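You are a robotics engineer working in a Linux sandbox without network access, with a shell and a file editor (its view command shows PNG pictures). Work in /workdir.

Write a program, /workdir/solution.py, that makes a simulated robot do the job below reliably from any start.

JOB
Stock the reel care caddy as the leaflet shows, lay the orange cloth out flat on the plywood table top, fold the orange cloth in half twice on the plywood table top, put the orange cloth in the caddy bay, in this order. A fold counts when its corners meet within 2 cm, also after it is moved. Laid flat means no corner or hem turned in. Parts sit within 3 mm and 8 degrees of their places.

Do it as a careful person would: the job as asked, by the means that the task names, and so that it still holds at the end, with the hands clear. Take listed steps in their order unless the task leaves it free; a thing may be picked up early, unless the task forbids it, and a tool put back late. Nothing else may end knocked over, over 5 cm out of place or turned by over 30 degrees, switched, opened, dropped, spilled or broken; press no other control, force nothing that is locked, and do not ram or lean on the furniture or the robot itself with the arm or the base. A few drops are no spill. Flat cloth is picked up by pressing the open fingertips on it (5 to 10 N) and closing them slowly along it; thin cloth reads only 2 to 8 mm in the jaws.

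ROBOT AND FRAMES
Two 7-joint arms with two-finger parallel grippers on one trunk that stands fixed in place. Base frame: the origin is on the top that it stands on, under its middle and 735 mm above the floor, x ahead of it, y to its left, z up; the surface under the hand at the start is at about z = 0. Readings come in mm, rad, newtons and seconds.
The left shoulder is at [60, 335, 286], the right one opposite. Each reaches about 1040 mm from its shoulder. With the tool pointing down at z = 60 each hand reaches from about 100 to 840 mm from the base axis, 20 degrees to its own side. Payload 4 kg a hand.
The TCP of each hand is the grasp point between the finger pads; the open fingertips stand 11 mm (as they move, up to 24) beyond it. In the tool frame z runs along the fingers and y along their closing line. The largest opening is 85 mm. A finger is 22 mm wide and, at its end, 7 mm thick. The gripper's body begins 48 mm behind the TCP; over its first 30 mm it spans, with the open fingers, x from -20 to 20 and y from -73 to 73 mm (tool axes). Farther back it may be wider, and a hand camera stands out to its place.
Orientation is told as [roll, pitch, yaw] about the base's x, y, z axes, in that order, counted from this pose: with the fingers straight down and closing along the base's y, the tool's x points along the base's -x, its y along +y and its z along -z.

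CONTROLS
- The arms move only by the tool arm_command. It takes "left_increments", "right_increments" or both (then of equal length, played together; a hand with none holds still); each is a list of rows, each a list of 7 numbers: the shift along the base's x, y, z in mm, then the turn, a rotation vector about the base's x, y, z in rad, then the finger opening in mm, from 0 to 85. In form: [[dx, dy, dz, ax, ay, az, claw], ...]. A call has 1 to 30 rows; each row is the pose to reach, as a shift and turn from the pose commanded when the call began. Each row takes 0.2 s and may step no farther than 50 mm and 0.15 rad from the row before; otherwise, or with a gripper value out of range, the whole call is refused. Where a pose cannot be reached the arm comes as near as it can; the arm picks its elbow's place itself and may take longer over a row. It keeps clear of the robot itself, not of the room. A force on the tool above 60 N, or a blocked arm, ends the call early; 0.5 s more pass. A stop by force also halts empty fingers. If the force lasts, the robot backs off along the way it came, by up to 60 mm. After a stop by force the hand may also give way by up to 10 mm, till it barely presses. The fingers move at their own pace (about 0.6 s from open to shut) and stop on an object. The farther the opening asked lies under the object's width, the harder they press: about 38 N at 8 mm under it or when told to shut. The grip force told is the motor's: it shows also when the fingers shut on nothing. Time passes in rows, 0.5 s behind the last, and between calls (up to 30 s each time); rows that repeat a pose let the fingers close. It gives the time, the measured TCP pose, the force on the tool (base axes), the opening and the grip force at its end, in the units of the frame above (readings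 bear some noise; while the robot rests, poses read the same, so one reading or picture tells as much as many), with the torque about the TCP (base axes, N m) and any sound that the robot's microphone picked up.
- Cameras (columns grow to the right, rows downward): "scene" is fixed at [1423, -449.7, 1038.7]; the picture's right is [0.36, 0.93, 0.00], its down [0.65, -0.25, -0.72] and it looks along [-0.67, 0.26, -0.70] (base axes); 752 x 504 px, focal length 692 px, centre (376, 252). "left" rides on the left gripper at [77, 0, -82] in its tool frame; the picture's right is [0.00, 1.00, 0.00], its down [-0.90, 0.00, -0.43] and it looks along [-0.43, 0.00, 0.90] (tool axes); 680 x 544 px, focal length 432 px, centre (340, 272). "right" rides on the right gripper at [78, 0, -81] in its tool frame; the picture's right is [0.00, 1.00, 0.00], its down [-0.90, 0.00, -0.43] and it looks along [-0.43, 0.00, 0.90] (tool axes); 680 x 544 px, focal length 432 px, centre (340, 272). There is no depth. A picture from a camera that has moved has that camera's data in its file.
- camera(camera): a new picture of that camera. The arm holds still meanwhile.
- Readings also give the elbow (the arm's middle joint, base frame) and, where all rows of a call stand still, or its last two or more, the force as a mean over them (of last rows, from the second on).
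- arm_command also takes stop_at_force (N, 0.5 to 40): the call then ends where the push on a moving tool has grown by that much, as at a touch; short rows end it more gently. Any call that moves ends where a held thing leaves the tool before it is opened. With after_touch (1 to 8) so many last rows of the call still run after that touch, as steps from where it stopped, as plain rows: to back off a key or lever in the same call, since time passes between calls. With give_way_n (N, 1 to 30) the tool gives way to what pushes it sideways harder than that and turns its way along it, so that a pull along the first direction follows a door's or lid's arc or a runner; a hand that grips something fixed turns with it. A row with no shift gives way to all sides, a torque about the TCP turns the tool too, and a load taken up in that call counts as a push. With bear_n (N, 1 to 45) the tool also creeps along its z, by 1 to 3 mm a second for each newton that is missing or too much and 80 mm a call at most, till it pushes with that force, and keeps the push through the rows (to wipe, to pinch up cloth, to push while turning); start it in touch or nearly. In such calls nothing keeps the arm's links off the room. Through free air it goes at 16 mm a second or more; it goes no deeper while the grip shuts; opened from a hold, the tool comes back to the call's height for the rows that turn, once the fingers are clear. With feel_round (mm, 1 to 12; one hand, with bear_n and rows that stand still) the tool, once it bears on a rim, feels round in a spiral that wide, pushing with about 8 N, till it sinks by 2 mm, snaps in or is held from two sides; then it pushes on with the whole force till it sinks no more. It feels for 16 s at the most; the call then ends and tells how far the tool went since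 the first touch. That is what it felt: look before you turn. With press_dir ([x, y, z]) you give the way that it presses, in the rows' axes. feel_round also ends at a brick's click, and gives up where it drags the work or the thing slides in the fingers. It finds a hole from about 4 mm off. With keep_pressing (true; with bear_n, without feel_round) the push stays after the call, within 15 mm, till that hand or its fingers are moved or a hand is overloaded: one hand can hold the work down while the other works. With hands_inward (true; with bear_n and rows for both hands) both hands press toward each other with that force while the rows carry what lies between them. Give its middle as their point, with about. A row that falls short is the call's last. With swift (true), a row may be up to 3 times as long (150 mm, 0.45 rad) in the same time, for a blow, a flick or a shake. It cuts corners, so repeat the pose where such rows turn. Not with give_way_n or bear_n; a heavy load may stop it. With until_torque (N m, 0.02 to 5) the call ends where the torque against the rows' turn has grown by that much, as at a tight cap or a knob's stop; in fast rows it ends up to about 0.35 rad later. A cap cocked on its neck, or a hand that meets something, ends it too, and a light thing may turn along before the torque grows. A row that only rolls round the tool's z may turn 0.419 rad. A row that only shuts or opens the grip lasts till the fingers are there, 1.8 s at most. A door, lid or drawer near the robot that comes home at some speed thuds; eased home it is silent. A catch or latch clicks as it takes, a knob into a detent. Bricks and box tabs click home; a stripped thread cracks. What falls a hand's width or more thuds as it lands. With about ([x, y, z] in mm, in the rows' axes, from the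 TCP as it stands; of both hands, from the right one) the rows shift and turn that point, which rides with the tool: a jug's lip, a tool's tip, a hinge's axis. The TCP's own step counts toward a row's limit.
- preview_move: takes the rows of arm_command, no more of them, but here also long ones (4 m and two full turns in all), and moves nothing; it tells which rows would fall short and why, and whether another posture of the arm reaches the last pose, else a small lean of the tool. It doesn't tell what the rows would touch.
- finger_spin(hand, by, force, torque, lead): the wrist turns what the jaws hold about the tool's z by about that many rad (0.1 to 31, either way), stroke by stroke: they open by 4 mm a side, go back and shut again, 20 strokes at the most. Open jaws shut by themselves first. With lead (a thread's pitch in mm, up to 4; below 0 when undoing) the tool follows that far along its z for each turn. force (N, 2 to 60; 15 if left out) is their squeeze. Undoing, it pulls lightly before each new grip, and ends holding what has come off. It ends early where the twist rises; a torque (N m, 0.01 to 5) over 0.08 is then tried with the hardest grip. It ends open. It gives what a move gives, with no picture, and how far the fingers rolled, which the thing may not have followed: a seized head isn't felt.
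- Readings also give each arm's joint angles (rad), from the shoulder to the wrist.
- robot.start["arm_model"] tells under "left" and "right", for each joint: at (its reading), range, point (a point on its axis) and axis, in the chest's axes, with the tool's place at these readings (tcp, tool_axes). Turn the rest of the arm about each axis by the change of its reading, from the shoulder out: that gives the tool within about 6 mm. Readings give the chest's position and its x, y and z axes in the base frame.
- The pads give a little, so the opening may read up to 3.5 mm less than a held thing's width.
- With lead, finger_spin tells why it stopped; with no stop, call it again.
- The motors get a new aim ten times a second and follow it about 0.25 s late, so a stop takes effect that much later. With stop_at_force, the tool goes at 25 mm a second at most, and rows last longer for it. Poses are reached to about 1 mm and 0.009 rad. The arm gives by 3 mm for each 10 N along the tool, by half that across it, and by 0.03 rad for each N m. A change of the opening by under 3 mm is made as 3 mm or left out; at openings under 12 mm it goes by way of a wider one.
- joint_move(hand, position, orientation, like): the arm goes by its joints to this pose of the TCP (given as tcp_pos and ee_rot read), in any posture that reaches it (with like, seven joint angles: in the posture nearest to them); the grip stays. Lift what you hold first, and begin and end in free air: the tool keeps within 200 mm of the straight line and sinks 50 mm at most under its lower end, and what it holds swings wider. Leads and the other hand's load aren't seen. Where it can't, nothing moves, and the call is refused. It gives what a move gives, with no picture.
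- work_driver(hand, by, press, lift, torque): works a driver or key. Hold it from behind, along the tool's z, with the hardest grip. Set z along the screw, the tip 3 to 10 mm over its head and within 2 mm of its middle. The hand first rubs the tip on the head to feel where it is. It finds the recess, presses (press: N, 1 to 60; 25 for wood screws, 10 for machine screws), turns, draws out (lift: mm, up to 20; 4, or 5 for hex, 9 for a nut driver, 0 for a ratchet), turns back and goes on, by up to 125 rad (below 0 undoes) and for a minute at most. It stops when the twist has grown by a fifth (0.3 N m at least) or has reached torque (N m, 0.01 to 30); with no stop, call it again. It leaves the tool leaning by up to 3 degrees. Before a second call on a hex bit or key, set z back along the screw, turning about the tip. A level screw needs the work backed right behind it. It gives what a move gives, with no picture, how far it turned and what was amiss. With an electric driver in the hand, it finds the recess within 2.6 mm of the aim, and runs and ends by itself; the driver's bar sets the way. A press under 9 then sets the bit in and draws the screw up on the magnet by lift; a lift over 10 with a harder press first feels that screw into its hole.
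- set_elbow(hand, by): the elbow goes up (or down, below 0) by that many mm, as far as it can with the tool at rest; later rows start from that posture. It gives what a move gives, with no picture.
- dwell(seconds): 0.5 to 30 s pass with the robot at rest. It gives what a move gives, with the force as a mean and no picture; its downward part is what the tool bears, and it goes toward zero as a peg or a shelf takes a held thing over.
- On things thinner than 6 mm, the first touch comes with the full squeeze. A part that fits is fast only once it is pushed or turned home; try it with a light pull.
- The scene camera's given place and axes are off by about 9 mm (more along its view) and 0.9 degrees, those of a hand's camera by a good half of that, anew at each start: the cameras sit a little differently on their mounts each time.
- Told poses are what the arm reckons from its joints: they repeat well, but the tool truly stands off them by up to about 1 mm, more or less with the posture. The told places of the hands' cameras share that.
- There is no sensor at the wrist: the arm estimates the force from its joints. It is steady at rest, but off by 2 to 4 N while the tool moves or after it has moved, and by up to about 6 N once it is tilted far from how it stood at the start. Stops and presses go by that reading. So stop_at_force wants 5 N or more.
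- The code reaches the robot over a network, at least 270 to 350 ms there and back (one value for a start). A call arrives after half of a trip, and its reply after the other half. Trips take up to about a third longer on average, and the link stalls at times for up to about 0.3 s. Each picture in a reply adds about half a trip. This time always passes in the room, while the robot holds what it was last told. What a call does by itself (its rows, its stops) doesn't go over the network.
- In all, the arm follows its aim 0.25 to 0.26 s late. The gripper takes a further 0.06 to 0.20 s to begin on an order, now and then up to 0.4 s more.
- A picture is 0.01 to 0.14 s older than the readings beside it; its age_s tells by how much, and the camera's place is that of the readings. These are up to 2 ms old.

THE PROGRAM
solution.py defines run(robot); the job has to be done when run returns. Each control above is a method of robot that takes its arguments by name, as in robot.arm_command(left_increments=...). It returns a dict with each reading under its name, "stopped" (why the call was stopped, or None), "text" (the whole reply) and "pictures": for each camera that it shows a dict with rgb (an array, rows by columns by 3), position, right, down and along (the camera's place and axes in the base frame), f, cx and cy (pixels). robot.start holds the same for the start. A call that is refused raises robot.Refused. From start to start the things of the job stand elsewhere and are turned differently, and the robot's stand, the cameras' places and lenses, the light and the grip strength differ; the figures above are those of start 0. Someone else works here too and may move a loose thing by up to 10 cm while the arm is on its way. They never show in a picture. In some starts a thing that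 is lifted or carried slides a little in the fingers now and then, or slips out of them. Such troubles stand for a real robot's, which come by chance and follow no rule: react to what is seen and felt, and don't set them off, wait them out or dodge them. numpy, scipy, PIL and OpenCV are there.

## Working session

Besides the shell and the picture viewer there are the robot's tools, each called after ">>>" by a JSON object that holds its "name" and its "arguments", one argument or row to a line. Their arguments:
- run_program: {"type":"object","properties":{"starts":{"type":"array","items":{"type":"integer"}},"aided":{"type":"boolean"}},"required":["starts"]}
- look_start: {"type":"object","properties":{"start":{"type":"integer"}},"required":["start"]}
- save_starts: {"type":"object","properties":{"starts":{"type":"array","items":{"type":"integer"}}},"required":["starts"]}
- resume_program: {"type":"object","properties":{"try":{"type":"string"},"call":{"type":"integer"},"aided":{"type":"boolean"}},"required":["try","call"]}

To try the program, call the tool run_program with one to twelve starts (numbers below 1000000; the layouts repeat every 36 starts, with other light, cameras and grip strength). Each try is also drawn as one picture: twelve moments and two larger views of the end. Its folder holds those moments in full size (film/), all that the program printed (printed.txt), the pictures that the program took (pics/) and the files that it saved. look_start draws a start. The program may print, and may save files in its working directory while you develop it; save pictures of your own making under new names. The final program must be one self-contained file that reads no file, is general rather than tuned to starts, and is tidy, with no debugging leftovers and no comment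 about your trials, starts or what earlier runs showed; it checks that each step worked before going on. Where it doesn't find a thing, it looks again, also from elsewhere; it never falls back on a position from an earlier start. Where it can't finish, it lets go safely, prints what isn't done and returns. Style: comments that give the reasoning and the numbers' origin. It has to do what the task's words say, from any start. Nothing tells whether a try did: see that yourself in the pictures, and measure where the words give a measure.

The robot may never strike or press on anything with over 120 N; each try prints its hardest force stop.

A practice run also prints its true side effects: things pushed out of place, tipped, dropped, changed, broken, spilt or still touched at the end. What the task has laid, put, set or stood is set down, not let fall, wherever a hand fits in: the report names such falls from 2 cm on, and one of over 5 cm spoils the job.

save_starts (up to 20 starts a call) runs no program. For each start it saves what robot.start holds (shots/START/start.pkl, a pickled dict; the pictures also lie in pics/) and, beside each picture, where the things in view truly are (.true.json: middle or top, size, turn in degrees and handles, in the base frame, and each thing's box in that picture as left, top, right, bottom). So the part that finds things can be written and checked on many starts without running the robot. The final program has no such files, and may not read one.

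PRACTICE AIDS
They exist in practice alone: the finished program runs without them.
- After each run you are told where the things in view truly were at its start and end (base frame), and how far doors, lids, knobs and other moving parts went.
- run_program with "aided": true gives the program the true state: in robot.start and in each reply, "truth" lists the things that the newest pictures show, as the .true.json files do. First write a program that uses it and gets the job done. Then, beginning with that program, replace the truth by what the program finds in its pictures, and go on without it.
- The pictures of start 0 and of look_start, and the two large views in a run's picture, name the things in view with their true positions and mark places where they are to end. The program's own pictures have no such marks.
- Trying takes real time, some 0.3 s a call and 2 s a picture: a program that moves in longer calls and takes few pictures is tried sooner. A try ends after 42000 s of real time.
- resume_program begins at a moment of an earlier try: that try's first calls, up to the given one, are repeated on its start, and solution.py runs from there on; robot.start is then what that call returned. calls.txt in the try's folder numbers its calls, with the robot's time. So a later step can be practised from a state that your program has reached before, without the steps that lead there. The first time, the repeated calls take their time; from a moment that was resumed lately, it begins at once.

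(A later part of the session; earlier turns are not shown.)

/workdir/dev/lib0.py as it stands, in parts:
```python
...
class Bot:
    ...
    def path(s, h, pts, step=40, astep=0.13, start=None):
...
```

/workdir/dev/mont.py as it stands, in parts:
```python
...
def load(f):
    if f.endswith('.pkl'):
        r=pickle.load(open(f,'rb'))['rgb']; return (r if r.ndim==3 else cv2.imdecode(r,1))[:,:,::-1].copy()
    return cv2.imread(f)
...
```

```bash
cd /workdir && cat dev/lab.py | cut -c1-260; for r in 011 012 013 014 015 016 017 018 019 020 021 022 023 024 025 026 027 028; do echo "== $r $(ls -d runs/${r}_*)"; grep -hE "TRUTH" runs/${r}_*/log.txt | cut -c1-170 | head -14; done
```

```text
# ======================= lab helpers (aided, resumed)
def lab_start(robot, run='009'):
    start = int(os.getcwd().split('start')[-1]); rig = Rig(robot); bench = load_state(rig, f'/workdir/runs/{run}_start{start}/state.pkl'); save_state(rig, bench)
    rig.wait(0.5)
    for h in HANDS: rig.opening[h] = 0.0 if rig.width(h) < 9 else float(min(85, round(rig.width(h))))
    return rig, bench
def truth(tag, cam='scene'):
    PROXY.camera(camera=cam); t = PROXY.truth.get('orange cloth'); o = np.array(t['own_corners'])
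    print('TRUTH' if cam != 'scene' else 'truth', tag, 'open', t['lies_open'], 'top', t.get('top_z'), o.astype(int).tolist(), 'sides', np.linalg.norm(o - np.roll(o, 1, 0), axis=1).round(), 'diag', round(dist(o[0], o[2])), round(dist(o[1], o[3])))
    return o
def lab_pose(hand, point, closing, opening, lean=None):
    best = None
    for facing in (closing - np.pi / 2, closing + np.pi / 2):
        twist = wrap(facing - heading(outward(hand, point)))
        for l in ([lean] if lean is not None else np.radians([0, 8, -8, 16, -16, 24, -24, 32, -32, 40, -40])):
            pose = tips_at(at(point, 1), facing, toward(facing) * l if lean is None else l, opening); pose[2] = 1 + tip_drop(pose)
            c = 3 * np.sum(np.square(l)) + 0.03 * twist ** 2 + 100 * (not can_take(hand, pose))
            if best is None or c < best[0]: best = c, pose
    return best[1]
def lab_pinch(rig, bench, hand, pose, force=7, shift=np.zeros(3), steps=6, settle=5):
    if dist(rig.pose(hand)[:2], pose[:2]) > 250: travel(rig, bench, hand, reaching(hand, changed(pose, by=70 * UP)))
    else: rig.go(hand, changed(rig.pose(hand), z=max(rig.pose(hand)[2], 70)), reaching(hand, changed(pose, by=45 * UP)))
    rig.go(hand, changed(pose, by=15 * UP), changed(pose, by=3 * UP), step=12)
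    here = rig.pose(hand)
    rig.go(hand, *[here] * settle, *(changed(here, opening=pose[6] * (1 - k), by=shift * k) for k in list(np.linspace(0, 1, steps + 1)[1:]) + [1, 1]), bear_n=force, press_dir=[0, 0, -1])
    w0 = rig.width(hand); rig.go(hand, changed(rig.pose(hand), by=8 * UP))
    print('PINCH', hand, 'opening', pose[6], 'force', force, 'w', w0, rig.width(hand))
def lab_unpinch(rig, hand, opening, shift=np.zeros(3), force=5):
    here = rig.pose(hand)
    rig.go(hand, *[here] * 4, *(changed(here, opening=opening * k, by=shift * k) for k in (0.2, 0.4, 0.6, 0.8, 1, 1)), bear_n=force, press_dir=[0, 0, -1])
    rig.go(hand, changed(rig.pose(hand), by=40 * UP))
def lab_lay(rig, bench, hand, end, trail, length, turn_by=0.0, lean=0.0, rel=30, floor=0.0):
    hold = Hold({hand: rig.pose(hand)}); F = Folding(rig, bench)
    F.carry(hold, [(at(hold.middle, z), hold.heading) for z in (40, length / 2, length + 25)])
    way = [p + floor * UP for p in laying(Lane(at(end, 0), 0, trail), length)]; h0 = hold.heading; m0 = hold.middle
    F.carry(hold, [(m0 + (way[0] - m0) * t, h0 + turn_by * t) for t in np.linspace(0, 1, 6)[1:]]); rig.wait(1.0); truth('hang'); print('w', rig.width(hand))
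    F.carry(hold, [(p, hold.heading, trail * lean * (k > 1)) for k, p in enumerate(way)], step=16); truth('laid', hand)
    F.release([hand], rel, -12 * trail)
def lab_look(rig, bench, hand, spot, tag):
    travel(rig, bench, hand, overlook(hand, spot, 420)); o = truth(tag, hand)
    print('spread of corners', max(dist(a, b) for a in o for b in o)); return o, see_cloth(View(PROXY.last, rig.mount[hand]), bench, hand, spot)
def lab_pair(p, q, closing, opening, apart):
    """poses for both hands at p (left) and q (right), leaning apart"""
    d = unit(at(q - p, 0)); poses = {}
    for hand, point, s in (('left', p, 1), ('right', q, -1)):
        best = None
        for facing in (closing - np.pi / 2, closing + np.pi / 2):
            tw = abs(wrap(facing - heading(outward(hand, point))))
            if best is None or tw < best[0]: best = tw, facing
        pose = tips_at(at(point, 1), best[1], d * s * apart, opening); pose[2] = 1 + tip_drop(pose); poses[hand] = pose
    return poses
def lab_lay2(rig, bench, end, trail, length, turn_by=0.0, lean=0.0, rel=30, floor=0.0, poses=None):
    hold = Hold(poses or {h: rig.pose(h) for h in HANDS}); F = Folding(rig, bench)
    F.carry(hold, [(at(hold.middle, z), hold.heading) for z in (40, length / 2, length + 25)])
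    way = [p + floor * UP for p in laying(Lane(at(end, 0), 0, trail), length)]; h0 = hold.heading; m0 = hold.middle
    F.carry(hold, [(m0 + (way[0] - m0) * t, h0 + turn_by * t) for t in np.linspace(0, 1, 6)[1:]]); rig.wait(1.0); truth('hang'); print('w', rig.width('left'), rig.width('right'))
    F.carry(hold, [(p, hold.heading, trail * lean * (k > 1)) for k, p in enumerate(way)], step=16); truth('laid', 'right')
    F.release(HANDS, rel, -12 * trail)
def lab_touch(rig, bench, poses):
    for hand, pose in poses.items():
        if dist(rig.pose(hand)[:2], pose[:2]) > 150: travel(rig, bench, hand, reaching(hand, changed(pose, by=70 * UP)))
    rig.move({h: [changed(p, by=45 * UP), changed(p, by=18 * UP)] for h, p in poses.items()})
    rig.move({h: [changed(p, by=3 * UP)] for h, p in poses.items()}, 8)
def lab_pinch2(rig, bench, poses, force=8):
    lab_touch(rig, bench, poses)
    rig.move({h: [rig.pose(h)] * 5 + [changed(rig.pose(h), opening=p[6] * k) for k in (0.85, 0.7, 0.55, 0.4, 0.25, 0, 0, 0)] for h, p in poses.items()}, bear_n=force, press_dir=[0, 0, -1])
    w = [rig.width(h) for h in poses]; rig.move({h: [changed(rig.pose(h), by=10 * UP)] for h in poses}); print('PINCH', w, [rig.width(h) for h in poses])
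def lab_wipe(rig, hands, opening, force=5, shift=np.zeros(3)):
    ways = {}
    for h in hands:
        here = rig.pose(h); ways[h] = [here] * 4
        for k in list(np.linspace(0, 1, 9)[1:]) + [1, 1]:
            p = changed(here, opening=opening * k, by=shift * k); ways[h].append(changed(p, by=UP * (tip_drop(p) - tip_drop(here))))
    rig.move(ways, bear_n=force, press_dir=[0, 0, -1])
    rig.move({h: [reaching(h, changed(rig.pose(h), by=z * UP)) for z in (20, 90)] for h in hands}, 25)
def lab_hang_lay(rig, bench, poses, end, trail, length, drag, low=8, back=0, turn_by=0.0):
    hold = Hold(poses); F = Folding(rig, bench); end = at(end, 0)
    F.carry(hold, [(at(hold.middle, z), hold.heading) for z in (40, length / 2, length + 25)])
    way = [end + trail * (b - back) + UP * u for b, u in ((length + drag + 15, length + 20), (length + drag / 2 - 15, length - 30), (drag / 2 + 25, 40), (15, low + 4), (0, low))]
    if back: way.append(end + 3 * UP)
    h0 = hold.heading; m0 = hold.middle
    F.carry(hold, [(m0 + (way[0] - m0) * t, h0 + turn_by * t) for t in np.linspace(0, 1, 6)[1:]]); rig.wait(0.5); truth('hang'); print('w', [rig.width(h) for h in poses])
    F.carry(hold, [(p, hold.heading) for p in way], step=18); truth('laid', 'right')
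    return F
def lab_slide(rig, bench, poses, by, turn_by=0.0, force=4):
    lab_touch(rig, bench, poses); ways = {}
    for h in poses:
        here = rig.pose(h); ways[h] = [here] * 4 + [changed(here, by=by) + [0, 0, 0, turn_by, 0, 0, 0]]
    rig.move(ways, 10, bear_n=force, press_dir=[0, 0, -1])
    rig.move({h: [reaching(h, changed(rig.pose(h), by=z * UP)) for z in (20, 70)] for h in poses}, 25)
def tip_pose(point, facing, lean, opening):
    pose = pose_at(point, facing, lean, opening); return changed(pose, by=-24 * axes_of(pose)[:, 2])
def lab_take_faces(rig, bench, hand, point, d, facing, lean=1.1, opening=50):
    """fingertips close on point (on the table's level), coming level along d"""
    way = [tip_pose(point - d * b + UP * z, facing, d * lean, opening) for b, z in ((75, 90), (70, 0), (20, -2), (4, -2))]
    print('NOTE can take', [can_take(hand, p) for p in way])
    travel(rig, bench, hand, way[0]); rig.go(hand, *way[1:], step=20); PROXY.camera(camera=hand)
    rig.go(hand, *[tip_pose(point + UP * 3, facing, d * lean, o) for o in (30, 15, 0, 0, 0)]); print('PINCH faces', rig.width(hand), rig.force(hand))
def lab_flip(rig, hand, S, T, facing, lean0, lean1, low=12):
    d = unit(T - S); D = dist(S, T); way = []
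    for k in np.linspace(0, 1, 13)[1:]:
        s = D / 2 * (1 - np.cos(np.pi * k)); z = 0.47 * (min(s, D - s) + D / 2 * np.sin(np.pi * k))
        way.append(tip_pose(S + d * s + UP * (z + low * k), facing, lean0 + (lean1 - lean0) * min(k * 1.25, 1), 0))
    print('NOTE can take', [can_take(hand, p) for p in way])
    rig.go(hand, *way[:6], step=18); truth('mid'); rig.go(hand, *way[6:10], step=18); truth('late'); rig.go(hand, *way[10:], step=12); truth('down'); print('w', rig.width(hand))
    here = changed(way[-1], opening=26); rig.go(hand, here, here, here, changed(here, by=d * 25 + UP * 18), changed(here, by=d * 40 + UP * 90), step=15)
def lab_roll(rig, hand, S, T, f0, f1, lean, low=10):
    d = unit(T - S); D = dist(S, T); way = []
    for k in np.linspace(0, 1, 13)[1:]:
        s = D / 2 * (1 - np.cos(np.pi * k)); z = 0.47 * (min(s, D - s) + D / 2 * np.sin(np.pi * k))
        way.append(tip_pose(S + d * s + UP * (z + low * k), f0 + (f1 - f0) * np.interp(k, [0, 0.25, 0.6, 1], [0, 0.3, 0.5, 1]), lean, 0))
    rig.go(hand, *way[:6], step=18); truth('mid'); rig.go(hand, *way[6:10], step=18); truth('late'); rig.go(hand, *way[10:], step=12); truth('down'); print('w', rig.width(hand))
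    out = -unit(at(lean, 0)); here = changed(way[-1], opening=14, by=4 * UP); rig.go(hand, here, here, here, changed(here, by=out * 45), changed(here, by=out * 60 + UP * 100), step=12)
def lab_slide(rig, bench, poses, by, turn_by=0.0, force=6):
    lab_touch(rig, bench, poses); ways = {}
    for h in poses:
        here = rig.pose(h); ways[h] = [here] * 7 + [changed(here, by=by) + [0, 0, 0, turn_by, 0, 0, 0]] * 2
    rig.move(ways, 10, bear_n=force, press_dir=[0, 0, -1]); print('NOTE slide', ways[h][-1], rig.pose(h))
    rig.move({h: [reaching(h, changed(rig.pose(h), by=z * UP)) for z in (20, 70)] for h in poses}, 25)
def lab_edge_pinch(rig, bench, hand, edge, inward, opening, gap=6, force=8):
    pose = lab_pose(hand, edge + inward * (opening / 2 - gap), heading(inward), opening, np.zeros(3)); lab_touch(rig, bench, {hand: pose}); here = rig.pose(hand)
    rig.go(hand, *[here] * 6, *(changed(here, opening=opening * (1 - k), by=inward * opening / 2 * k + UP * (tip_drop(changed(here, opening=opening * (1 - k))) - tip_drop(here))) for k in list(np.linspace(0, 1, 11)[1:]) + [1, 1, 1]), bear_n=force, press_dir=[0
    w = rig.width(hand); rig.go(hand, changed(rig.pose(hand), by=10 * UP)); print('PINCH edge', w, rig.width(hand)); PROXY.camera(camera=hand)
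    return changed(pose, by=inward * opening / 2, opening=0) + [0, 0, tip_drop(changed(pose, opening=0)) - tip_drop(pose), 0, 0, 0, 0]
def variant(options):
    """next of the queued variants"""
    f = '/workdir/tmp/variant.txt'; k = int(open(f).read()); open(f, 'w').write(str(k + 1)); print('NOTE variant', options[k % len(options)]); return options[k % len(options)]
def gaps(o, tag=''):
    print('NOTE gaps', tag, {f'{i}{j}': int(dist(o[i], o[j])) for i in range(4) for j in range(i + 1, 4)})
def lab_pinch2(rig, bench, poses, force=8, n=10):
    lab_touch(rig, bench, poses); ways = {}
    for h, p in poses.items():
        here = rig.pose(h); ways[h] = [here] * 7
        for k in list(np.linspace(1, 0, n + 1)[1:]) + [0, 0]:
            q = changed(here, opening=p[6] * k); ways[h].append(changed(q, by=UP * (tip_drop(q) - tip_drop(here))))
    rig.move(ways, bear_n=force, press_dir=[0, 0, -1])
    w = [rig.width(h) for h in poses]; f = [rig.force(h)[2] for h in poses]; rig.move({h: [changed(rig.pose(h), by=10 * UP)] for h in poses}); print('PINCH', w, [rig.width(h) for h in poses], f)
def touch_pose(hand, point, z=0.0, opening=0.0):
    """shut fingertips on the point, leaning outward as far as the reach asks"""
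    way = outward(hand, point)
    for lean in np.arange(0, 1.2, 0.04):
        pose = tips_at(at(point, 1), heading(way), way * lean, opening); pose[2] = z + tip_drop(pose)
        if can_take(hand, changed(pose, by=way * 25 + 30 * UP)): break
    return pose
def diag(o): print('NOTE sides', np.linalg.norm(o - np.roll(o, -1, 0), axis=1).round(), 'diag', round(dist(o[0], o[2])), round(dist(o[1], o[3])))
== 011 runs/011_start24
== 012 runs/012_start0
== 013 runs/013_start24
TRUTH end open 0.4 top 44.0 [[402, -368, 5], [584, -319, 3], [592, -318, 1], [404, -355, 2]] sides [ 13. 188.   8. 192.] diag 197 184
== 014 runs/014_start24
TRUTH laid open 0.23 top 46.0 [[719, -291, 1], [765, -253, 3], [767, -254, 1], [759, -237, 1]] sides [67. 60.  3. 19.] diag 61 17
TRUTH fold2 open 0.25 top 37.0 [[719, -291, 1], [767, -253, 3], [768, -254, 1], [760, -237, 1]] sides [68. 61.  2. 19.] diag 61 18
TRUTH laid open 0.21 top 42.0 [[786, -235, 12], [778, -189, 8], [778, -190, 3], [782, -181, 1]] sides [55. 47.  5. 10.] diag 47 11
TRUTH moved open 0.25 top 31.0 [[781, -251, 1], [805, -215, 1], [784, -193, 1], [784, -180, 1]] sides [71. 43. 30. 13.] diag 58 41
== 015 runs/015_start24
TRUTH laid open 0.23 top 38.0 [[690, -283, 1], [736, -293, 2], [754, -284, 3], [717, -237, 1]] sides [53. 47. 20. 60.] diag 64 59
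TRUTH fold2 open 0.26 top 31.0 [[690, -283, 1], [737, -293, 1], [755, -285, 4], [718, -238, 1]] sides [53. 48. 20. 60.] diag 65 58
TRUTH laid open 0.21 top 47.0 [[701, -214, 1], [756, -205, 5], [737, -167, 1], [696, -167, 3]] sides [47. 56. 43. 41.] diag 59 71
TRUTH moved open 0.25 top 34.0 [[704, -216, 1], [763, -214, 5], [758, -144, 1], [704, -169, 1]] sides [47. 59. 70. 60.] diag 90 74
== 016 runs/016_start24
TRUTH laid open 0.24 top 43.0 [[694, -314, 1], [703, -306, 4], [721, -292, 1], [717, -278, 1]] sides [43. 12. 23. 15.] diag 35 31
TRUTH fold2 open 0.26 top 40.0 [[694, -314, 1], [704, -306, 3], [722, -292, 2], [717, -279, 1]] sides [42. 13. 23. 14.] diag 36 30
TRUTH slid open 0.26 top 40.0 [[740, -358, 1], [749, -350, 3], [767, -336, 2], [763, -323, 1]] sides [42. 12. 23. 14.] diag 35 30
TRUTH laid open 0.24 top 50.0 [[635, -252, 1], [804, -217, 1], [775, -227, 1], [677, -253, 1]] sides [ 42. 173.  31. 101.] diag 142 132
TRUTH moved open 0.27 top 44.0 [[635, -252, 1], [809, -211, 1], [758, -209, 3], [676, -250, 1]] sides [ 41. 179.  51.  92.] diag 130 139
== 017 runs/017_start24
TRUTH slid open 0.49 top 17.0 [[596, -115, 3], [630, -417, 1], [637, -425, -4], [609, -116, 2]] sides [ 13. 304.  12. 310.] diag 313 302
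TRUTH fold2 open 0.49 top 17.0 [[596, -115, 3], [630, -417, 1], [637, -425, -4], [609, -116, 1]] sides [ 13. 304.  12. 310.] diag 313 302
== 018 runs/018_start24
TRUTH slid open 0.5 top 26.0 [[266, -424, 0], [578, -394, 3], [588, -387, 1], [273, -412, 0]] sides [ 14. 313.  12. 316.] diag 324 306
TRUTH fold2 open 0.5 top 26.0 [[266, -424, 0], [578, -394, 3], [588, -387, 1], [273, -412, 0]] sides [ 14. 313.  12. 316.] diag 324 306
== 019 runs/019_start24
TRUTH fold2 open 0.22 top -677.0 [[310, -375, -691], [269, -488, -734], [262, -401, -732], [334, -367, -677]] sides [ 29. 128.  87.  97.] diag 68 149
== 020 runs/020_start24
TRUTH laid open 0.29 top 37.0 [[612, -332, 1], [723, -276, 3], [735, -266, 3], [618, -334, 9]] sides [ 10. 124.  16. 135.] diag 140 120
TRUTH fold2 open 0.3 top 31.0 [[612, -333, 1], [724, -276, 3], [735, -267, 3], [617, -334, 9]] sides [  9. 126.  14. 136.] diag 140 122
== 021 runs/021_start24
TRUTH pinched open 0.37 top 44.0 [[369, -341, 3], [580, -318, 3], [590, -316, 2], [368, -330, 2]] sides [ 11. 212.  10. 222.] diag 222 212
TRUTH laid open 0.21 top 48.0 [[685, -304, 1], [686, -314, 4], [691, -311, 2], [689, -291, 2]] sides [14. 10.  6. 20.] diag 9 23
TRUTH fold2 open 0.26 top 36.0 [[685, -304, 1], [687, -314, 5], [692, -311, 2], [689, -291, 2]] sides [14. 11.  7. 20.] diag 10 23
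== 022 runs/022_start24
TRUTH pinched open 0.37 top 36.0 [[367, -337, 3], [579, -321, 3], [591, -318, 2], [369, -326, 2]] sides [ 11. 213.  12. 222.] diag 225 210
TRUTH laid open 0.22 top 46.0 [[674, -311, 1], [680, -320, 2], [691, -310, 1], [664, -298, 2]] sides [16. 11. 15. 30.] diag 17 27
TRUTH fold2 open 0.26 top 36.0 [[677, -310, 1], [685, -318, 2], [696, -308, 1], [666, -297, 3]] sides [17. 11. 15. 32.] diag 19 28
== 023 runs/023_start24
TRUTH pinched open 0.4 top 35.0 [[357, -338, 3], [593, -312, 3], [605, -305, 1], [361, -328, 1]] sides [ 11. 237.  14. 245.] diag 250 233
TRUTH laid open 0.22 top 45.0 [[682, -306, 1], [701, -302, 2], [703, -289, 2], [699, -282, 1]] sides [29. 19. 13.  8.] diag 27 20
TRUTH fold2 open 0.26 top 31.0 [[683, -306, 1], [702, -302, 2], [703, -288, 2], [700, -282, 1]] sides [29. 19. 14.  7.] diag 27 20
== 024 runs/024_start24
TRUTH begin open 0.26 top 36.0 [[685, -304, 1], [687, -314, 5], [692, -311, 2], [689, -291, 2]] sides [14. 11.  7. 20.] diag 10 23
TRUTH pinched open 0.21 top 56.0 [[657, -305, 1], [650, -312, 7], [664, -312, 2], [661, -292, 2]] sides [14. 12. 15. 20.] diag 10 23
TRUTH laid open 0.2 top 57.0 [[695, -303, 1], [684, -308, 7], [698, -306, 3], [696, -294, 3]] sides [ 9. 13. 15. 12.] diag 5 19
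TRUTH end open 0.23 top 49.0 [[696, -303, 1], [685, -308, 7], [699, -306, 3], [697, -295, 3]] sides [ 8. 13. 15. 11.] diag 5 18
== 025 runs/025_start24
TRUTH begin open 0.26 top 36.0 [[685, -304, 1], [687, -314, 5], [692, -311, 2], [689, -291, 2]] sides [14. 11.  7. 20.] diag 10 23
TRUTH pinched open 0.18 top 40.0 [[672, -301, 1], [670, -300, 10], [677, -306, 1], [675, -289, 2]] sides [12.  9. 13. 17.] diag 7 14
TRUTH laid open 0.15 top 46.0 [[649, -299, 1], [695, -306, 12], [679, -301, 1], [648, -275, 1]] sides [24. 48. 20. 40.] diag 30 57
TRUTH end open 0.22 top 31.0 [[673, -298, 1], [719, -311, 7], [703, -300, 1], [673, -273, 1]] sides [25. 48. 20. 40.] diag 30 60
== 026 runs/026_start24
TRUTH begin open 0.26 top 36.0 [[685, -304, 1], [687, -314, 5], [692, -311, 2], [689, -291, 2]] sides [14. 11.  7. 20.] diag 10 23
TRUTH pinched open 0.21 top 57.0 [[678, -299, 1], [682, -309, 3], [686, -306, 2], [681, -286, 2]] sides [13. 11.  5. 21.] diag 11 23
TRUTH laid open 0.19 top 62.0 [[714, -241, 1], [749, -235, 3], [747, -236, 1], [733, -250, 1]] sides [21. 36.  3. 20.] diag 33 22
TRUTH end open 0.22 top 49.0 [[722, -236, 1], [759, -228, 3], [757, -229, 1], [744, -245, 1]] sides [24. 38.  3. 21.] diag 36 23
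== 027 runs/027_start24
TRUTH begin open 0.26 top 36.0 [[685, -304, 1], [687, -314, 5], [692, -311, 2], [689, -291, 2]] sides [14. 11.  7. 20.] diag 10 23
TRUTH pinched open 0.21 top 56.0 [[662, -279, 1], [657, -287, 5], [667, -284, 2], [666, -266, 2]] sides [14. 10. 11. 18.] diag 7 23
TRUTH laid open 0.23 top 58.0 [[664, -286, 1], [649, -277, 7], [672, -261, 4], [672, -251, 1]] sides [36. 18. 28. 10.] diag 26 35
TRUTH end open 0.26 top 38.0 [[665, -287, 1], [651, -278, 7], [674, -262, 4], [673, -252, 1]] sides [36. 18. 28. 10.] diag 27 35
== 028 runs/028_start3
TRUTH swept open 0.97 top 15.0 [[889, -248, 1], [912, 64, 9], [597, 81, 1], [612, -200, 1]] sides [281. 313. 316. 281.] diag 440 400
TRUTH lifted open 0.97 top 16.0 [[889, -248, 1], [910, 61, 16], [597, 82, 1], [612, -200, 1]] sides [281. 310. 314. 282.] diag 441 396
TRUTH lifted open 0.97 top 16.0 [[889, -248, 1], [910, 61, 16], [597, 82, 1], [612, -200, 1]] sides [281. 310. 314. 282.] diag 441 396
TRUTH slid open 0.89 top 20.0 [[900, -239, 2], [910, 61, 16], [614, 93, 1], [626, -190, 1]] sides [278. 300. 298. 283.] diag 438 379grep: runs/011_*/log.txt: No such file or directory
grep: runs/012_*/log.txt: No such file or directory
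```

```bash
cd /workdir && cat dev/evs.py && python3 dev/evs.py '029_*' | cut -c1-220; python3 - <<'E'
import json
print(json.dumps([t for t in json.load(open('shots/0/pics/000_scene.true.json')) if 'cloth' in t.get('name','')],indent=0)[:1500]) if __import__('os').path.exists('shots/0/pics/000_scene.true.json') else print(__import__('glob').glob('shots/0/**',recursive=True))
E
```

```text
import sys,json,glob,numpy as np
def show(d):
    print('==',d)
    for l in open(d+'/log.txt'):
        if l.startswith('EV '):
            e=json.loads(l[3:]); k=e['kind']; s='%4d #%d %s'%(e['t'],e['n'],k)
            if e.get('own'):
                o=np.array(e['own']); D=np.linalg.norm(o[:,None]-o,axis=2)
                if k=='look': s+=' open %.2f area %.2f sides %s z %s'%(e['open'],e['area'],[int(D[i,(i+1)%4]) for i in range(4)],o[:,2].astype(int).tolist())
                else: s+=' GAPS %s excess %s top %d'%(sorted(int(D[i,j]) for i in range(4) for j in range(i))[:2 if k=='fold1' else 6],np.round(e.get('excess',0)).astype(int).tolist(),e['top'])
            else: s+=' '+' '.join('%s=%s'%(a,b) for a,b in e.items() if a not in('kind','n','t'))
            print(s)
        elif l.startswith('NOTE') and '-v' in sys.argv or 'Trouble' in l[:25] or 'Refused:' in l: print('      ',l.rstrip().replace('array','').replace('np.float64','').replace('  ',' ')[5:190])
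for a in sys.argv[1:]:
    if a[0]!='-':
        for d in sorted(glob.glob('/workdir/runs/'+a)): show(d)
== /workdir/runs/029_start0
  17 #3 cycle offset=50 flip=1 wipe=True first=40.0 carry_wipe=False carry_flip=1
  21 #5 look open 0.29 area 0.27 sides [93, 104, 255, 212] z [7, 1, 10, 1]
  21 #5 spread flip=1 offset=50
  71 #22 look open 0.55 area 0.54 sides [151, 193, 297, 258] z [48, 2, 1, 1]
  71 #22 spread flip=-1 offset=50
 119 #37 look open 0.78 area 0.78 sides [223, 259, 298, 295] z [1, 8, 1, 1]
 119 #37 spread flip=-1 offset=30
 167 #55 look open 0.98 area 1.01 sides [313, 310, 308, 311] z [1, 8, 1, 1]
 184 #63 flat 
       se Trouble("the cloth wasn't found")
       path>.Trouble: the cloth wasn't found
== /workdir/runs/029_start1
  18 #3 cycle offset=50 flip=-1 wipe=True first=85.0 carry_wipe=False carry_flip=1
  21 #5 look open 0.30 area 0.27 sides [98, 75, 251, 226] z [3, 1, 20, 1]
  21 #5 spread flip=-1 offset=50
  74 #22 look open 0.64 area 0.65 sides [211, 151, 315, 293] z [32, 1, 1, 1]
  74 #22 spread flip=1 offset=30
 124 #39 look open 0.54 area 0.53 sides [146, 134, 229, 216] z [1, 2, 4, 3]
 124 #39 spread flip=-1 offset=50
 181 #57 look open 0.27 area 0.25 sides [34, 274, 183, 73] z [13, 10, 38, 14]
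 181 #57 spread flip=-1 offset=50
 228 #72 look open 0.30 area 0.28 sides [43, 290, 192, 68] z [6, 1, 9, 13]
 228 #72 spread flip=1 offset=30
 240 #75 look open 0.30 area 0.28 sides [43, 290, 192, 68] z [6, 1, 9, 13]
 240 #75 spread flip=-1 offset=50
 292 #90 look open 0.59 area 0.60 sides [194, 289, 191, 213] z [6, 10, 15, 4]
 292 #90 spread flip=1 offset=50
 336 #104 look open 0.62 area 0.64 sides [206, 146, 143, 224] z [1, 1, 26, 7]
 336 #104 spread flip=-1 offset=30
 386 #120 look open 0.73 area 0.73 sides [292, 232, 169, 218] z [1, 1, 19, 5]
 386 #120 spread flip=-1 offset=50
 439 #137 look open 0.80 area 0.82 sides [296, 155, 304, 228] z [1, 1, 3, 6]
 439 #137 spread flip=1 offset=30
 484 #151 look open 0.71 area 0.71 sides [262, 180, 281, 313] z [5, 21, 1, 1]
== /workdir/runs/029_start15
  18 #3 cycle offset=50 flip=1 wipe=True first=40.0 carry_wipe=False carry_flip=1
  20 #5 look open 0.30 area 0.30 sides [82, 116, 241, 192] z [5, 1, 40, 1]
  20 #5 spread flip=1 offset=50
  68 #20 look open 0.62 area 0.63 sides [143, 249, 302, 167] z [4, 1, 16, 11]
  68 #20 spread flip=-1 offset=50
  97 #30 look open 0.60 area 0.61 sides [140, 232, 305, 174] z [15, 1, 4, 10]
  97 #30 spread flip=-1 offset=50
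 147 #47 look open 0.61 area 0.62 sides [132, 215, 292, 165] z [6, 1, 1, 1]
 147 #47 spread flip=-1 offset=50
 202 #66 look open 0.62 area 0.62 sides [125, 195, 237, 172] z [4, 1, 11, 3]
 202 #66 spread flip=-1 offset=30
 248 #81 look open 0.58 area 0.59 sides [149, 195, 298, 274] z [1, 3, 1, 1]
 248 #81 spread flip=-1 offset=30
 301 #100 look open 0.97 area 0.99 sides [306, 309, 297, 294] z [1, 1, 2, 1]
 337 #116 look open 0.97 area 1.00 sides [305, 309, 296, 296] z [1, 1, 2, 1]
 342 #118 flat 
 392 #131 look open 0.52 area 0.51 sides [310, 11, 298, 33] z [1, 1, 1, 4]
 392 #131 fold1 GAPS [11, 33] excess [8, -2, 7, 0, 1] top 18
 436 #144 look open 0.27 area 0.27 sides [10, 13, 51, 59] z [1, 1, 1, 2]
 436 #144 fold2 GAPS [10, 13, 23, 51, 53, 59] excess [10, 13, 7, 1, 12] top 28
 471 #157 look open 0.25 area 0.26 sides [26, 19, 33, 58] z [1, 1, 2, 1]
 471 #157 stow GAPS [19, 26, 33, 35, 43, 58] excess [20, 6, -3, 2, -5] top 39
 471 #157 cycle offset=50 flip=1 wipe=True first=85.0 carry_wipe=True carry_flip=1
 474 #159 look open 0.25 area 0.26 sides [26, 19, 33, 58] z [1, 1, 2, 1]
 474 #159 spread flip=1 offset=50
 525 #177 look open 0.34 area 0.34 sides [213, 18, 166, 63] z [1, 1, 1, 17]
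== /workdir/runs/029_start2
  17 #3 cycle offset=30 flip=-1 wipe=True first=40.0 carry_wipe=True carry_flip=1
  21 #5 look open 0.25 area 0.23 sides [94, 70, 199, 153] z [17, 1, 1, 1]
  21 #5 spread flip=-1 offset=30
  50 #15 look open 0.28 area 0.26 sides [112, 55, 200, 150] z [17, 1, 1, 1]
  50 #15 spread flip=1 offset=50
 105 #33 look open 0.38 area 0.38 sides [102, 143, 191, 209] z [30, 2, 3, 3]
 105 #33 spread flip=-1 offset=50
 132 #43 look open 0.39 area 0.40 sides [107, 151, 189, 202] z [28, 1, 2, 1]
 132 #43 spread flip=-1 offset=30
 183 #59 look open 0.61 area 0.62 sides [246, 223, 208, 178] z [33, 4, 6, 9]
 183 #59 spread flip=-1 offset=50
 211 #69 look open 0.64 area 0.66 sides [247, 240, 237, 182] z [33, 3, 1, 9]
 211 #69 spread flip=1 offset=30
 253 #82 look open 0.67 area 0.69 sides [263, 233, 263, 145] z [44, 4, 14, 36]
 253 #82 spread flip=-1 offset=50
 300 #99 look open 0.77 area 0.80 sides [170, 309, 289, 257] z [8, 13, 2, 1]
 300 #99 spread flip=1 offset=50
 340 #112 look open 0.57 area 0.58 sides [125, 241, 225, 204] z [1, 1, 26, 5]
 340 #112 spread flip=1 offset=50
 389 #129 look open 0.62 area 0.64 sides [148, 279, 247, 233] z [10, 1, 1, 22]
 389 #129 spread flip=-1 offset=30
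 434 #145 look open 0.78 area 0.80 sides [239, 263, 232, 302] z [4, 28, 3, 1]
 434 #145 spread flip=-1 offset=30
 482 #161 look open 0.97 area 1.00 sides [298, 297, 296, 296] z [6, 15, 6, 1]
 526 #179 look open 0.98 area 1.00 sides [302, 302, 297, 296] z [6, 15, 6, 1]
 552 #189 look open 0.98 area 1.00 sides [302, 302, 297, 296] z [6, 15, 6, 1]
 561 #193 look open 0.98 area 1.00 sides [302, 302, 297, 296] z [6, 15, 6, 1]
== /workdir/runs/029_start24
  17 #3 cycle offset=50 flip=1 wipe=True first=85.0 carry_wipe=False carry_flip=1
  21 #5 look open 0.23 area 0.22 sides [85, 68, 193, 163] z [8, 1, 1, 1]
  21 #5 spread flip=1 offset=50
  70 #23 look open 0.48 area 0.49 sides [82, 215, 245, 203] z [23, 5, 1, 1]
  70 #23 spread flip=1 offset=50
 114 #38 look open 0.49 area 0.49 sides [47, 273, 304, 164] z [17, 3, 4, 12]
 114 #38 spread flip=1 offset=50
 158 #55 look open 0.75 area 0.77 sides [301, 203, 231, 256] z [1, 10, 35, 22]
 158 #55 spread flip=-1 offset=50
 208 #73 look open 0.92 area 0.95 sides [310, 278, 273, 308] z [1, 5, 3, 1]
 208 #73 spread flip=1 offset=50
 260 #94 look open 0.78 area 0.81 sides [255, 242, 304, 204] z [6, 17, 14, 13]
 260 #94 spread flip=1 offset=50
 303 #110 look open 0.72 area 0.74 sides [310, 167, 208, 173] z [1, 1, 8, 19]
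 303 #110 spread flip=-1 offset=30
 344 #125 look open 0.73 area 0.75 sides [245, 215, 309, 213] z [2, 3, 5, 12]
 344 #125 spread flip=1 offset=50
 387 #141 look open 0.87 area 0.88 sides [308, 234, 259, 249] z [9, 1, 12, 25]
 447 #165 look open 0.90 area 0.92 sides [306, 252, 296, 308] z [9, 1, 19, 6]
 474 #177 look open 0.90 area 0.92 sides [310, 252, 296, 313] z [5, 1, 20, 6]
 489 #185 look open 0.90 area 0.93 sides [310, 252, 296, 313] z [5, 1, 20, 6]
 492 #187 look open 0.90 area 0.92 sides [310, 252, 296, 313] z [5, 1, 20, 6]
== /workdir/runs/029_start3
  17 #3 cycle offset=30 flip=1 wipe=True first=85.0 carry_wipe=True carry_flip=1
  21 #5 look open 0.24 area 0.23 sides [85, 59, 187, 176] z [8, 1, 1, 1]
  21 #5 spread flip=1 offset=30
  76 #26 look open 0.55 area 0.54 sides [138, 215, 298, 214] z [40, 1, 1, 1]
  76 #26 spread flip=-1 offset=30
 125 #43 look open 0.95 area 0.97 sides [305, 301, 302, 300] z [13, 1, 1, 1]
 143 #51 flat 
       se Trouble("the cloth wasn't found")
       path>.Trouble: the cloth wasn't found
== /workdir/runs/029_start31
  18 #3 cycle offset=50 flip=-1 wipe=True first=40.0 carry_wipe=True carry_flip=1
  21 #5 look open 0.26 area 0.25 sides [80, 61, 202, 180] z [7, 1, 10, 1]
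  21 #5 spread flip=-1 offset=50
  72 #21 look open 0.85 area 0.88 sides [291, 165, 284, 294] z [1, 7, 13, 1]
  72 #21 spread flip=-1 offset=50
 124 #39 look open 0.75 area 0.77 sides [310, 245, 248, 244] z [2, 8, 3, 1]
 124 #39 spread flip=1 offset=50
 173 #55 look open 0.35 area 0.33 sides [235, 86, 37, 226] z [22, -75, 3, 20]
 173 #55 spread flip=1 offset=30
       se Trouble("the cloth wasn't found")
       path>.Trouble: the cloth wasn't found
== /workdir/runs/029_start33
  18 #3 cycle offset=50 flip=1 wipe=True first=85.0 carry_wipe=True carry_flip=1
  21 #5 look open 0.31 area 0.30 sides [95, 95, 211, 204] z [15, 1, 44, 1]
  21 #5 spread flip=1 offset=50
  60 #16 look open 0.37 area 0.39 sides [49, 148, 159, 140] z [28, 26, 8, 1]
  60 #16 spread flip=-1 offset=50
 114 #34 look open 0.89 area 0.92 sides [257, 270, 298, 272] z [1, 1, 4, 1]
 180 #63 look open 0.88 area 0.98 sides [263, 253, 295, 261] z [8, 2, 4, 1]
 185 #67 look open 0.88 area 0.98 sides [263, 253, 295, 261] z [8, 2, 4, 1]
 185 #67 spread flip=1.0 offset=30
 230 #83 look open 0.82 area 0.91 sides [305, 215, 251, 226] z [7, 16, 8, 2]
 230 #83 spread flip=1 offset=50
 275 #98 look open 0.82 area 0.84 sides [225, 317, 292, 222] z [10, 1, 1, 1]
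 275 #98 spread flip=1 offset=50
 319 #113 look open 0.40 area 0.39 sides [176, 227, 192, 127] z [1, 24, 1, 1]
 319 #113 spread flip=-1 offset=30
 368 #132 look open 0.72 area 0.73 sides [248, 246, 314, 222] z [1, 15, 1, 1]
 368 #132 spread flip=1 offset=50
 410 #145 look open 0.75 area 0.77 sides [298, 190, 156, 225] z [1, 1, 10, 10]
 410 #145 spread flip=1 offset=50
 463 #165 look open 0.33 area 0.31 sides [259, 180, 123, 187] z [1, 9, 4, 1]
 463 #165 spread flip=1 offset=50
 507 #177 look open 0.33 area 0.32 sides [242, 183, 135, 211] z [3, 6, 3, 1]
== /workdir/runs/029_start4
  17 #3 cycle offset=50 flip=1 wipe=True first=40.0 carry_wipe=False carry_flip=-1
  21 #5 look open 0.24 area 0.24 sides [93, 71, 213, 194] z [8, 1, 1, 1]
  21 #5 spread flip=1 offset=50
  69 #22 look open 0.38 area 0.36 sides [128, 107, 212, 218] z [14, 2, 8, 30]
  69 #22 spread flip=-1 offset=50
       ed: row 1 steps farther than a row can; nothing moved
== /workdir/runs/029_start5
  18 #3 cycle offset=50 flip=-1 wipe=True first=85.0 carry_wipe=False carry_flip=-1
  22 #5 look open 0.33 area 0.32 sides [78, 141, 268, 211] z [2, 1, 25, 1]
  22 #5 spread flip=-1 offset=50
  71 #23 look open 0.74 area 0.76 sides [140, 264, 316, 280] z [1, 23, 1, 1]
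  71 #23 spread flip=1 offset=50
 117 #39 look open 0.62 area 0.61 sides [178, 146, 234, 255] z [1, 20, 3, 2]
 117 #39 spread flip=1 offset=30
 163 #55 look open 0.59 area 0.60 sides [138, 284, 229, 270] z [3, 21, 1, 1]
 163 #55 spread flip=1 offset=50
 208 #72 look open 0.80 area 0.82 sides [257, 169, 223, 311] z [1, 7, 3, 1]
 208 #72 spread flip=-1 offset=30
 252 #88 look open 0.84 area 0.86 sides [224, 312, 224, 269] z [3, 12, 1, 3]
 284 #102 look open 0.84 area 0.87 sides [248, 312, 224, 280] z [4, 12, 1, 3]
 309 #114 look open 0.86 area 0.88 sides [286, 311, 223, 293] z [26, 11, 1, 3]
 320 #120 look open 0.86 area 0.88 sides [286, 311, 223, 293] z [26, 11, 1, 3]
 320 #120 spread flip=1.0 offset=30
 366 #136 look open 0.84 area 0.86 sides [248, 244, 183, 302] z [1, 18, 12, 1]
 366 #136 spread flip=1 offset=50
 408 #152 look open 0.76 area 0.78 sides [165, 310, 231, 215] z [3, 1, 1, 4]
 408 #152 spread flip=-1 offset=50
 450 #168 look open 0.76 area 0.77 sides [176, 269, 182, 276] z [1, 4, 3, 1]
 450 #168 spread flip=1 offset=50
 497 #184 look open 0.84 area 0.83 sides [217, 252, 296, 277] z [1, 1, 9, 33]
== /workdir/runs/029_start6
  18 #3 cycle offset=50 flip=1 wipe=True first=40.0 carry_wipe=True carry_flip=-1
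  22 #5 look open 0.24 area 0.23 sides [78, 33, 201, 158] z [20, 3, 15, 1]
  22 #5 spread flip=1 offset=50
  74 #23 look open 0.31 area 0.30 sides [156, 157, 179, 76] z [41, 1, 1, 8]
  74 #23 spread flip=-1 offset=30
 132 #44 look open 0.35 area 0.35 sides [102, 109, 186, 241] z [7, 1, 1, 1]
 132 #44 spread flip=-1 offset=30
 184 #60 look open 0.74 area 0.75 sides [223, 223, 203, 267] z [5, 1, 3, 1]
 184 #60 spread flip=1 offset=30
 230 #75 look open 0.55 area 0.57 sides [83, 282, 75, 297] z [1, 37, 1, 34]
 230 #75 spread flip=-1 offset=50
 281 #93 look open 0.96 area 0.99 sides [262, 274, 296, 308] z [2, 1, 13, 25]
 329 #111 look open 0.98 area 1.01 sides [272, 273, 305, 307] z [2, 1, 13, 22]
 357 #123 look open 0.98 area 1.01 sides [272, 273, 305, 307] z [2, 1, 13, 22]
 370 #129 look open 0.98 area 1.01 sides [272, 273, 305, 307] z [2, 1, 13, 22]
 370 #129 spread flip=1.0 offset=30
 418 #144 look open 0.97 area 0.99 sides [269, 274, 304, 308] z [1, 1, 8, 3]
 466 #162 look open 0.98 area 1.00 sides [272, 276, 309, 308] z [1, 1, 6, 3]
 480 #168 look open 0.98 area 1.00 sides [272, 276, 309, 308] z [1, 1, 6, 3]
== /workdir/runs/029_start7
  17 #3 cycle offset=50 flip=-1 wipe=True first=85.0 carry_wipe=True carry_flip=-1
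  21 #5 look open 0.30 area 0.22 sides [69, 93, 217, 192] z [8, 1, 28, 1]
  21 #5 spread flip=-1 offset=50
  74 #24 look open 0.40 area 0.39 sides [133, 124, 257, 219] z [1, 11, 1, 1]
  74 #24 spread flip=1 offset=30
 120 #40 look open 0.74 area 0.74 sides [290, 177, 202, 205] z [1, 1, 12, 16]
 120 #40 spread flip=1 offset=50
 163 #55 look open 0.67 area 0.67 sides [268, 189, 282, 184] z [16, 3, 3, 1]
 163 #55 spread flip=-1 offset=50
 213 #72 look open 0.91 area 0.93 sides [264, 308, 301, 273] z [8, 17, 1, 1]
 271 #96 look open 0.79 area 0.80 sides [251, 309, 290, 224] z [19, 16, 1, 1]
 274 #98 look open 0.79 area 0.81 sides [251, 309, 290, 224] z [19, 16, 1, 1]
 274 #98 spread flip=1.0 offset=30
 316 #114 look open 0.79 area 0.80 sides [210, 276, 216, 291] z [1, 2, 2, 1]
 316 #114 spread flip=-1 offset=30
 359 #130 look open 0.83 area 0.86 sides [223, 315, 249, 223] z [5, 1, 1, 12]
 392 #144 look open 0.84 area 0.86 sides [245, 315, 249, 239] z [3, 1, 1, 12]
 415 #154 look open 0.84 area 0.86 sides [252, 316, 249, 243] z [3, 1, 1, 11]
 427 #160 look open 0.84 area 0.86 sides [252, 316, 249, 243] z [3, 1, 1, 11]
 427 #160 spread flip=1.0 offset=30
 471 #176 look open 0.79 area 0.81 sides [214, 263, 200, 257] z [1, 2, 3, 1]
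 520 #196 look open 0.72 area 0.72 sides [224, 278, 187, 268] z [1, 24, 2, 1]
 523 #198 look open 0.72 area 0.72 sides [224, 278, 187, 268] z [1, 24, 2, 1]Traceback (most recent call last):
  File "<stdin>", line 2, in <module>
AttributeError: 'str' object has no attribute 'get'
```

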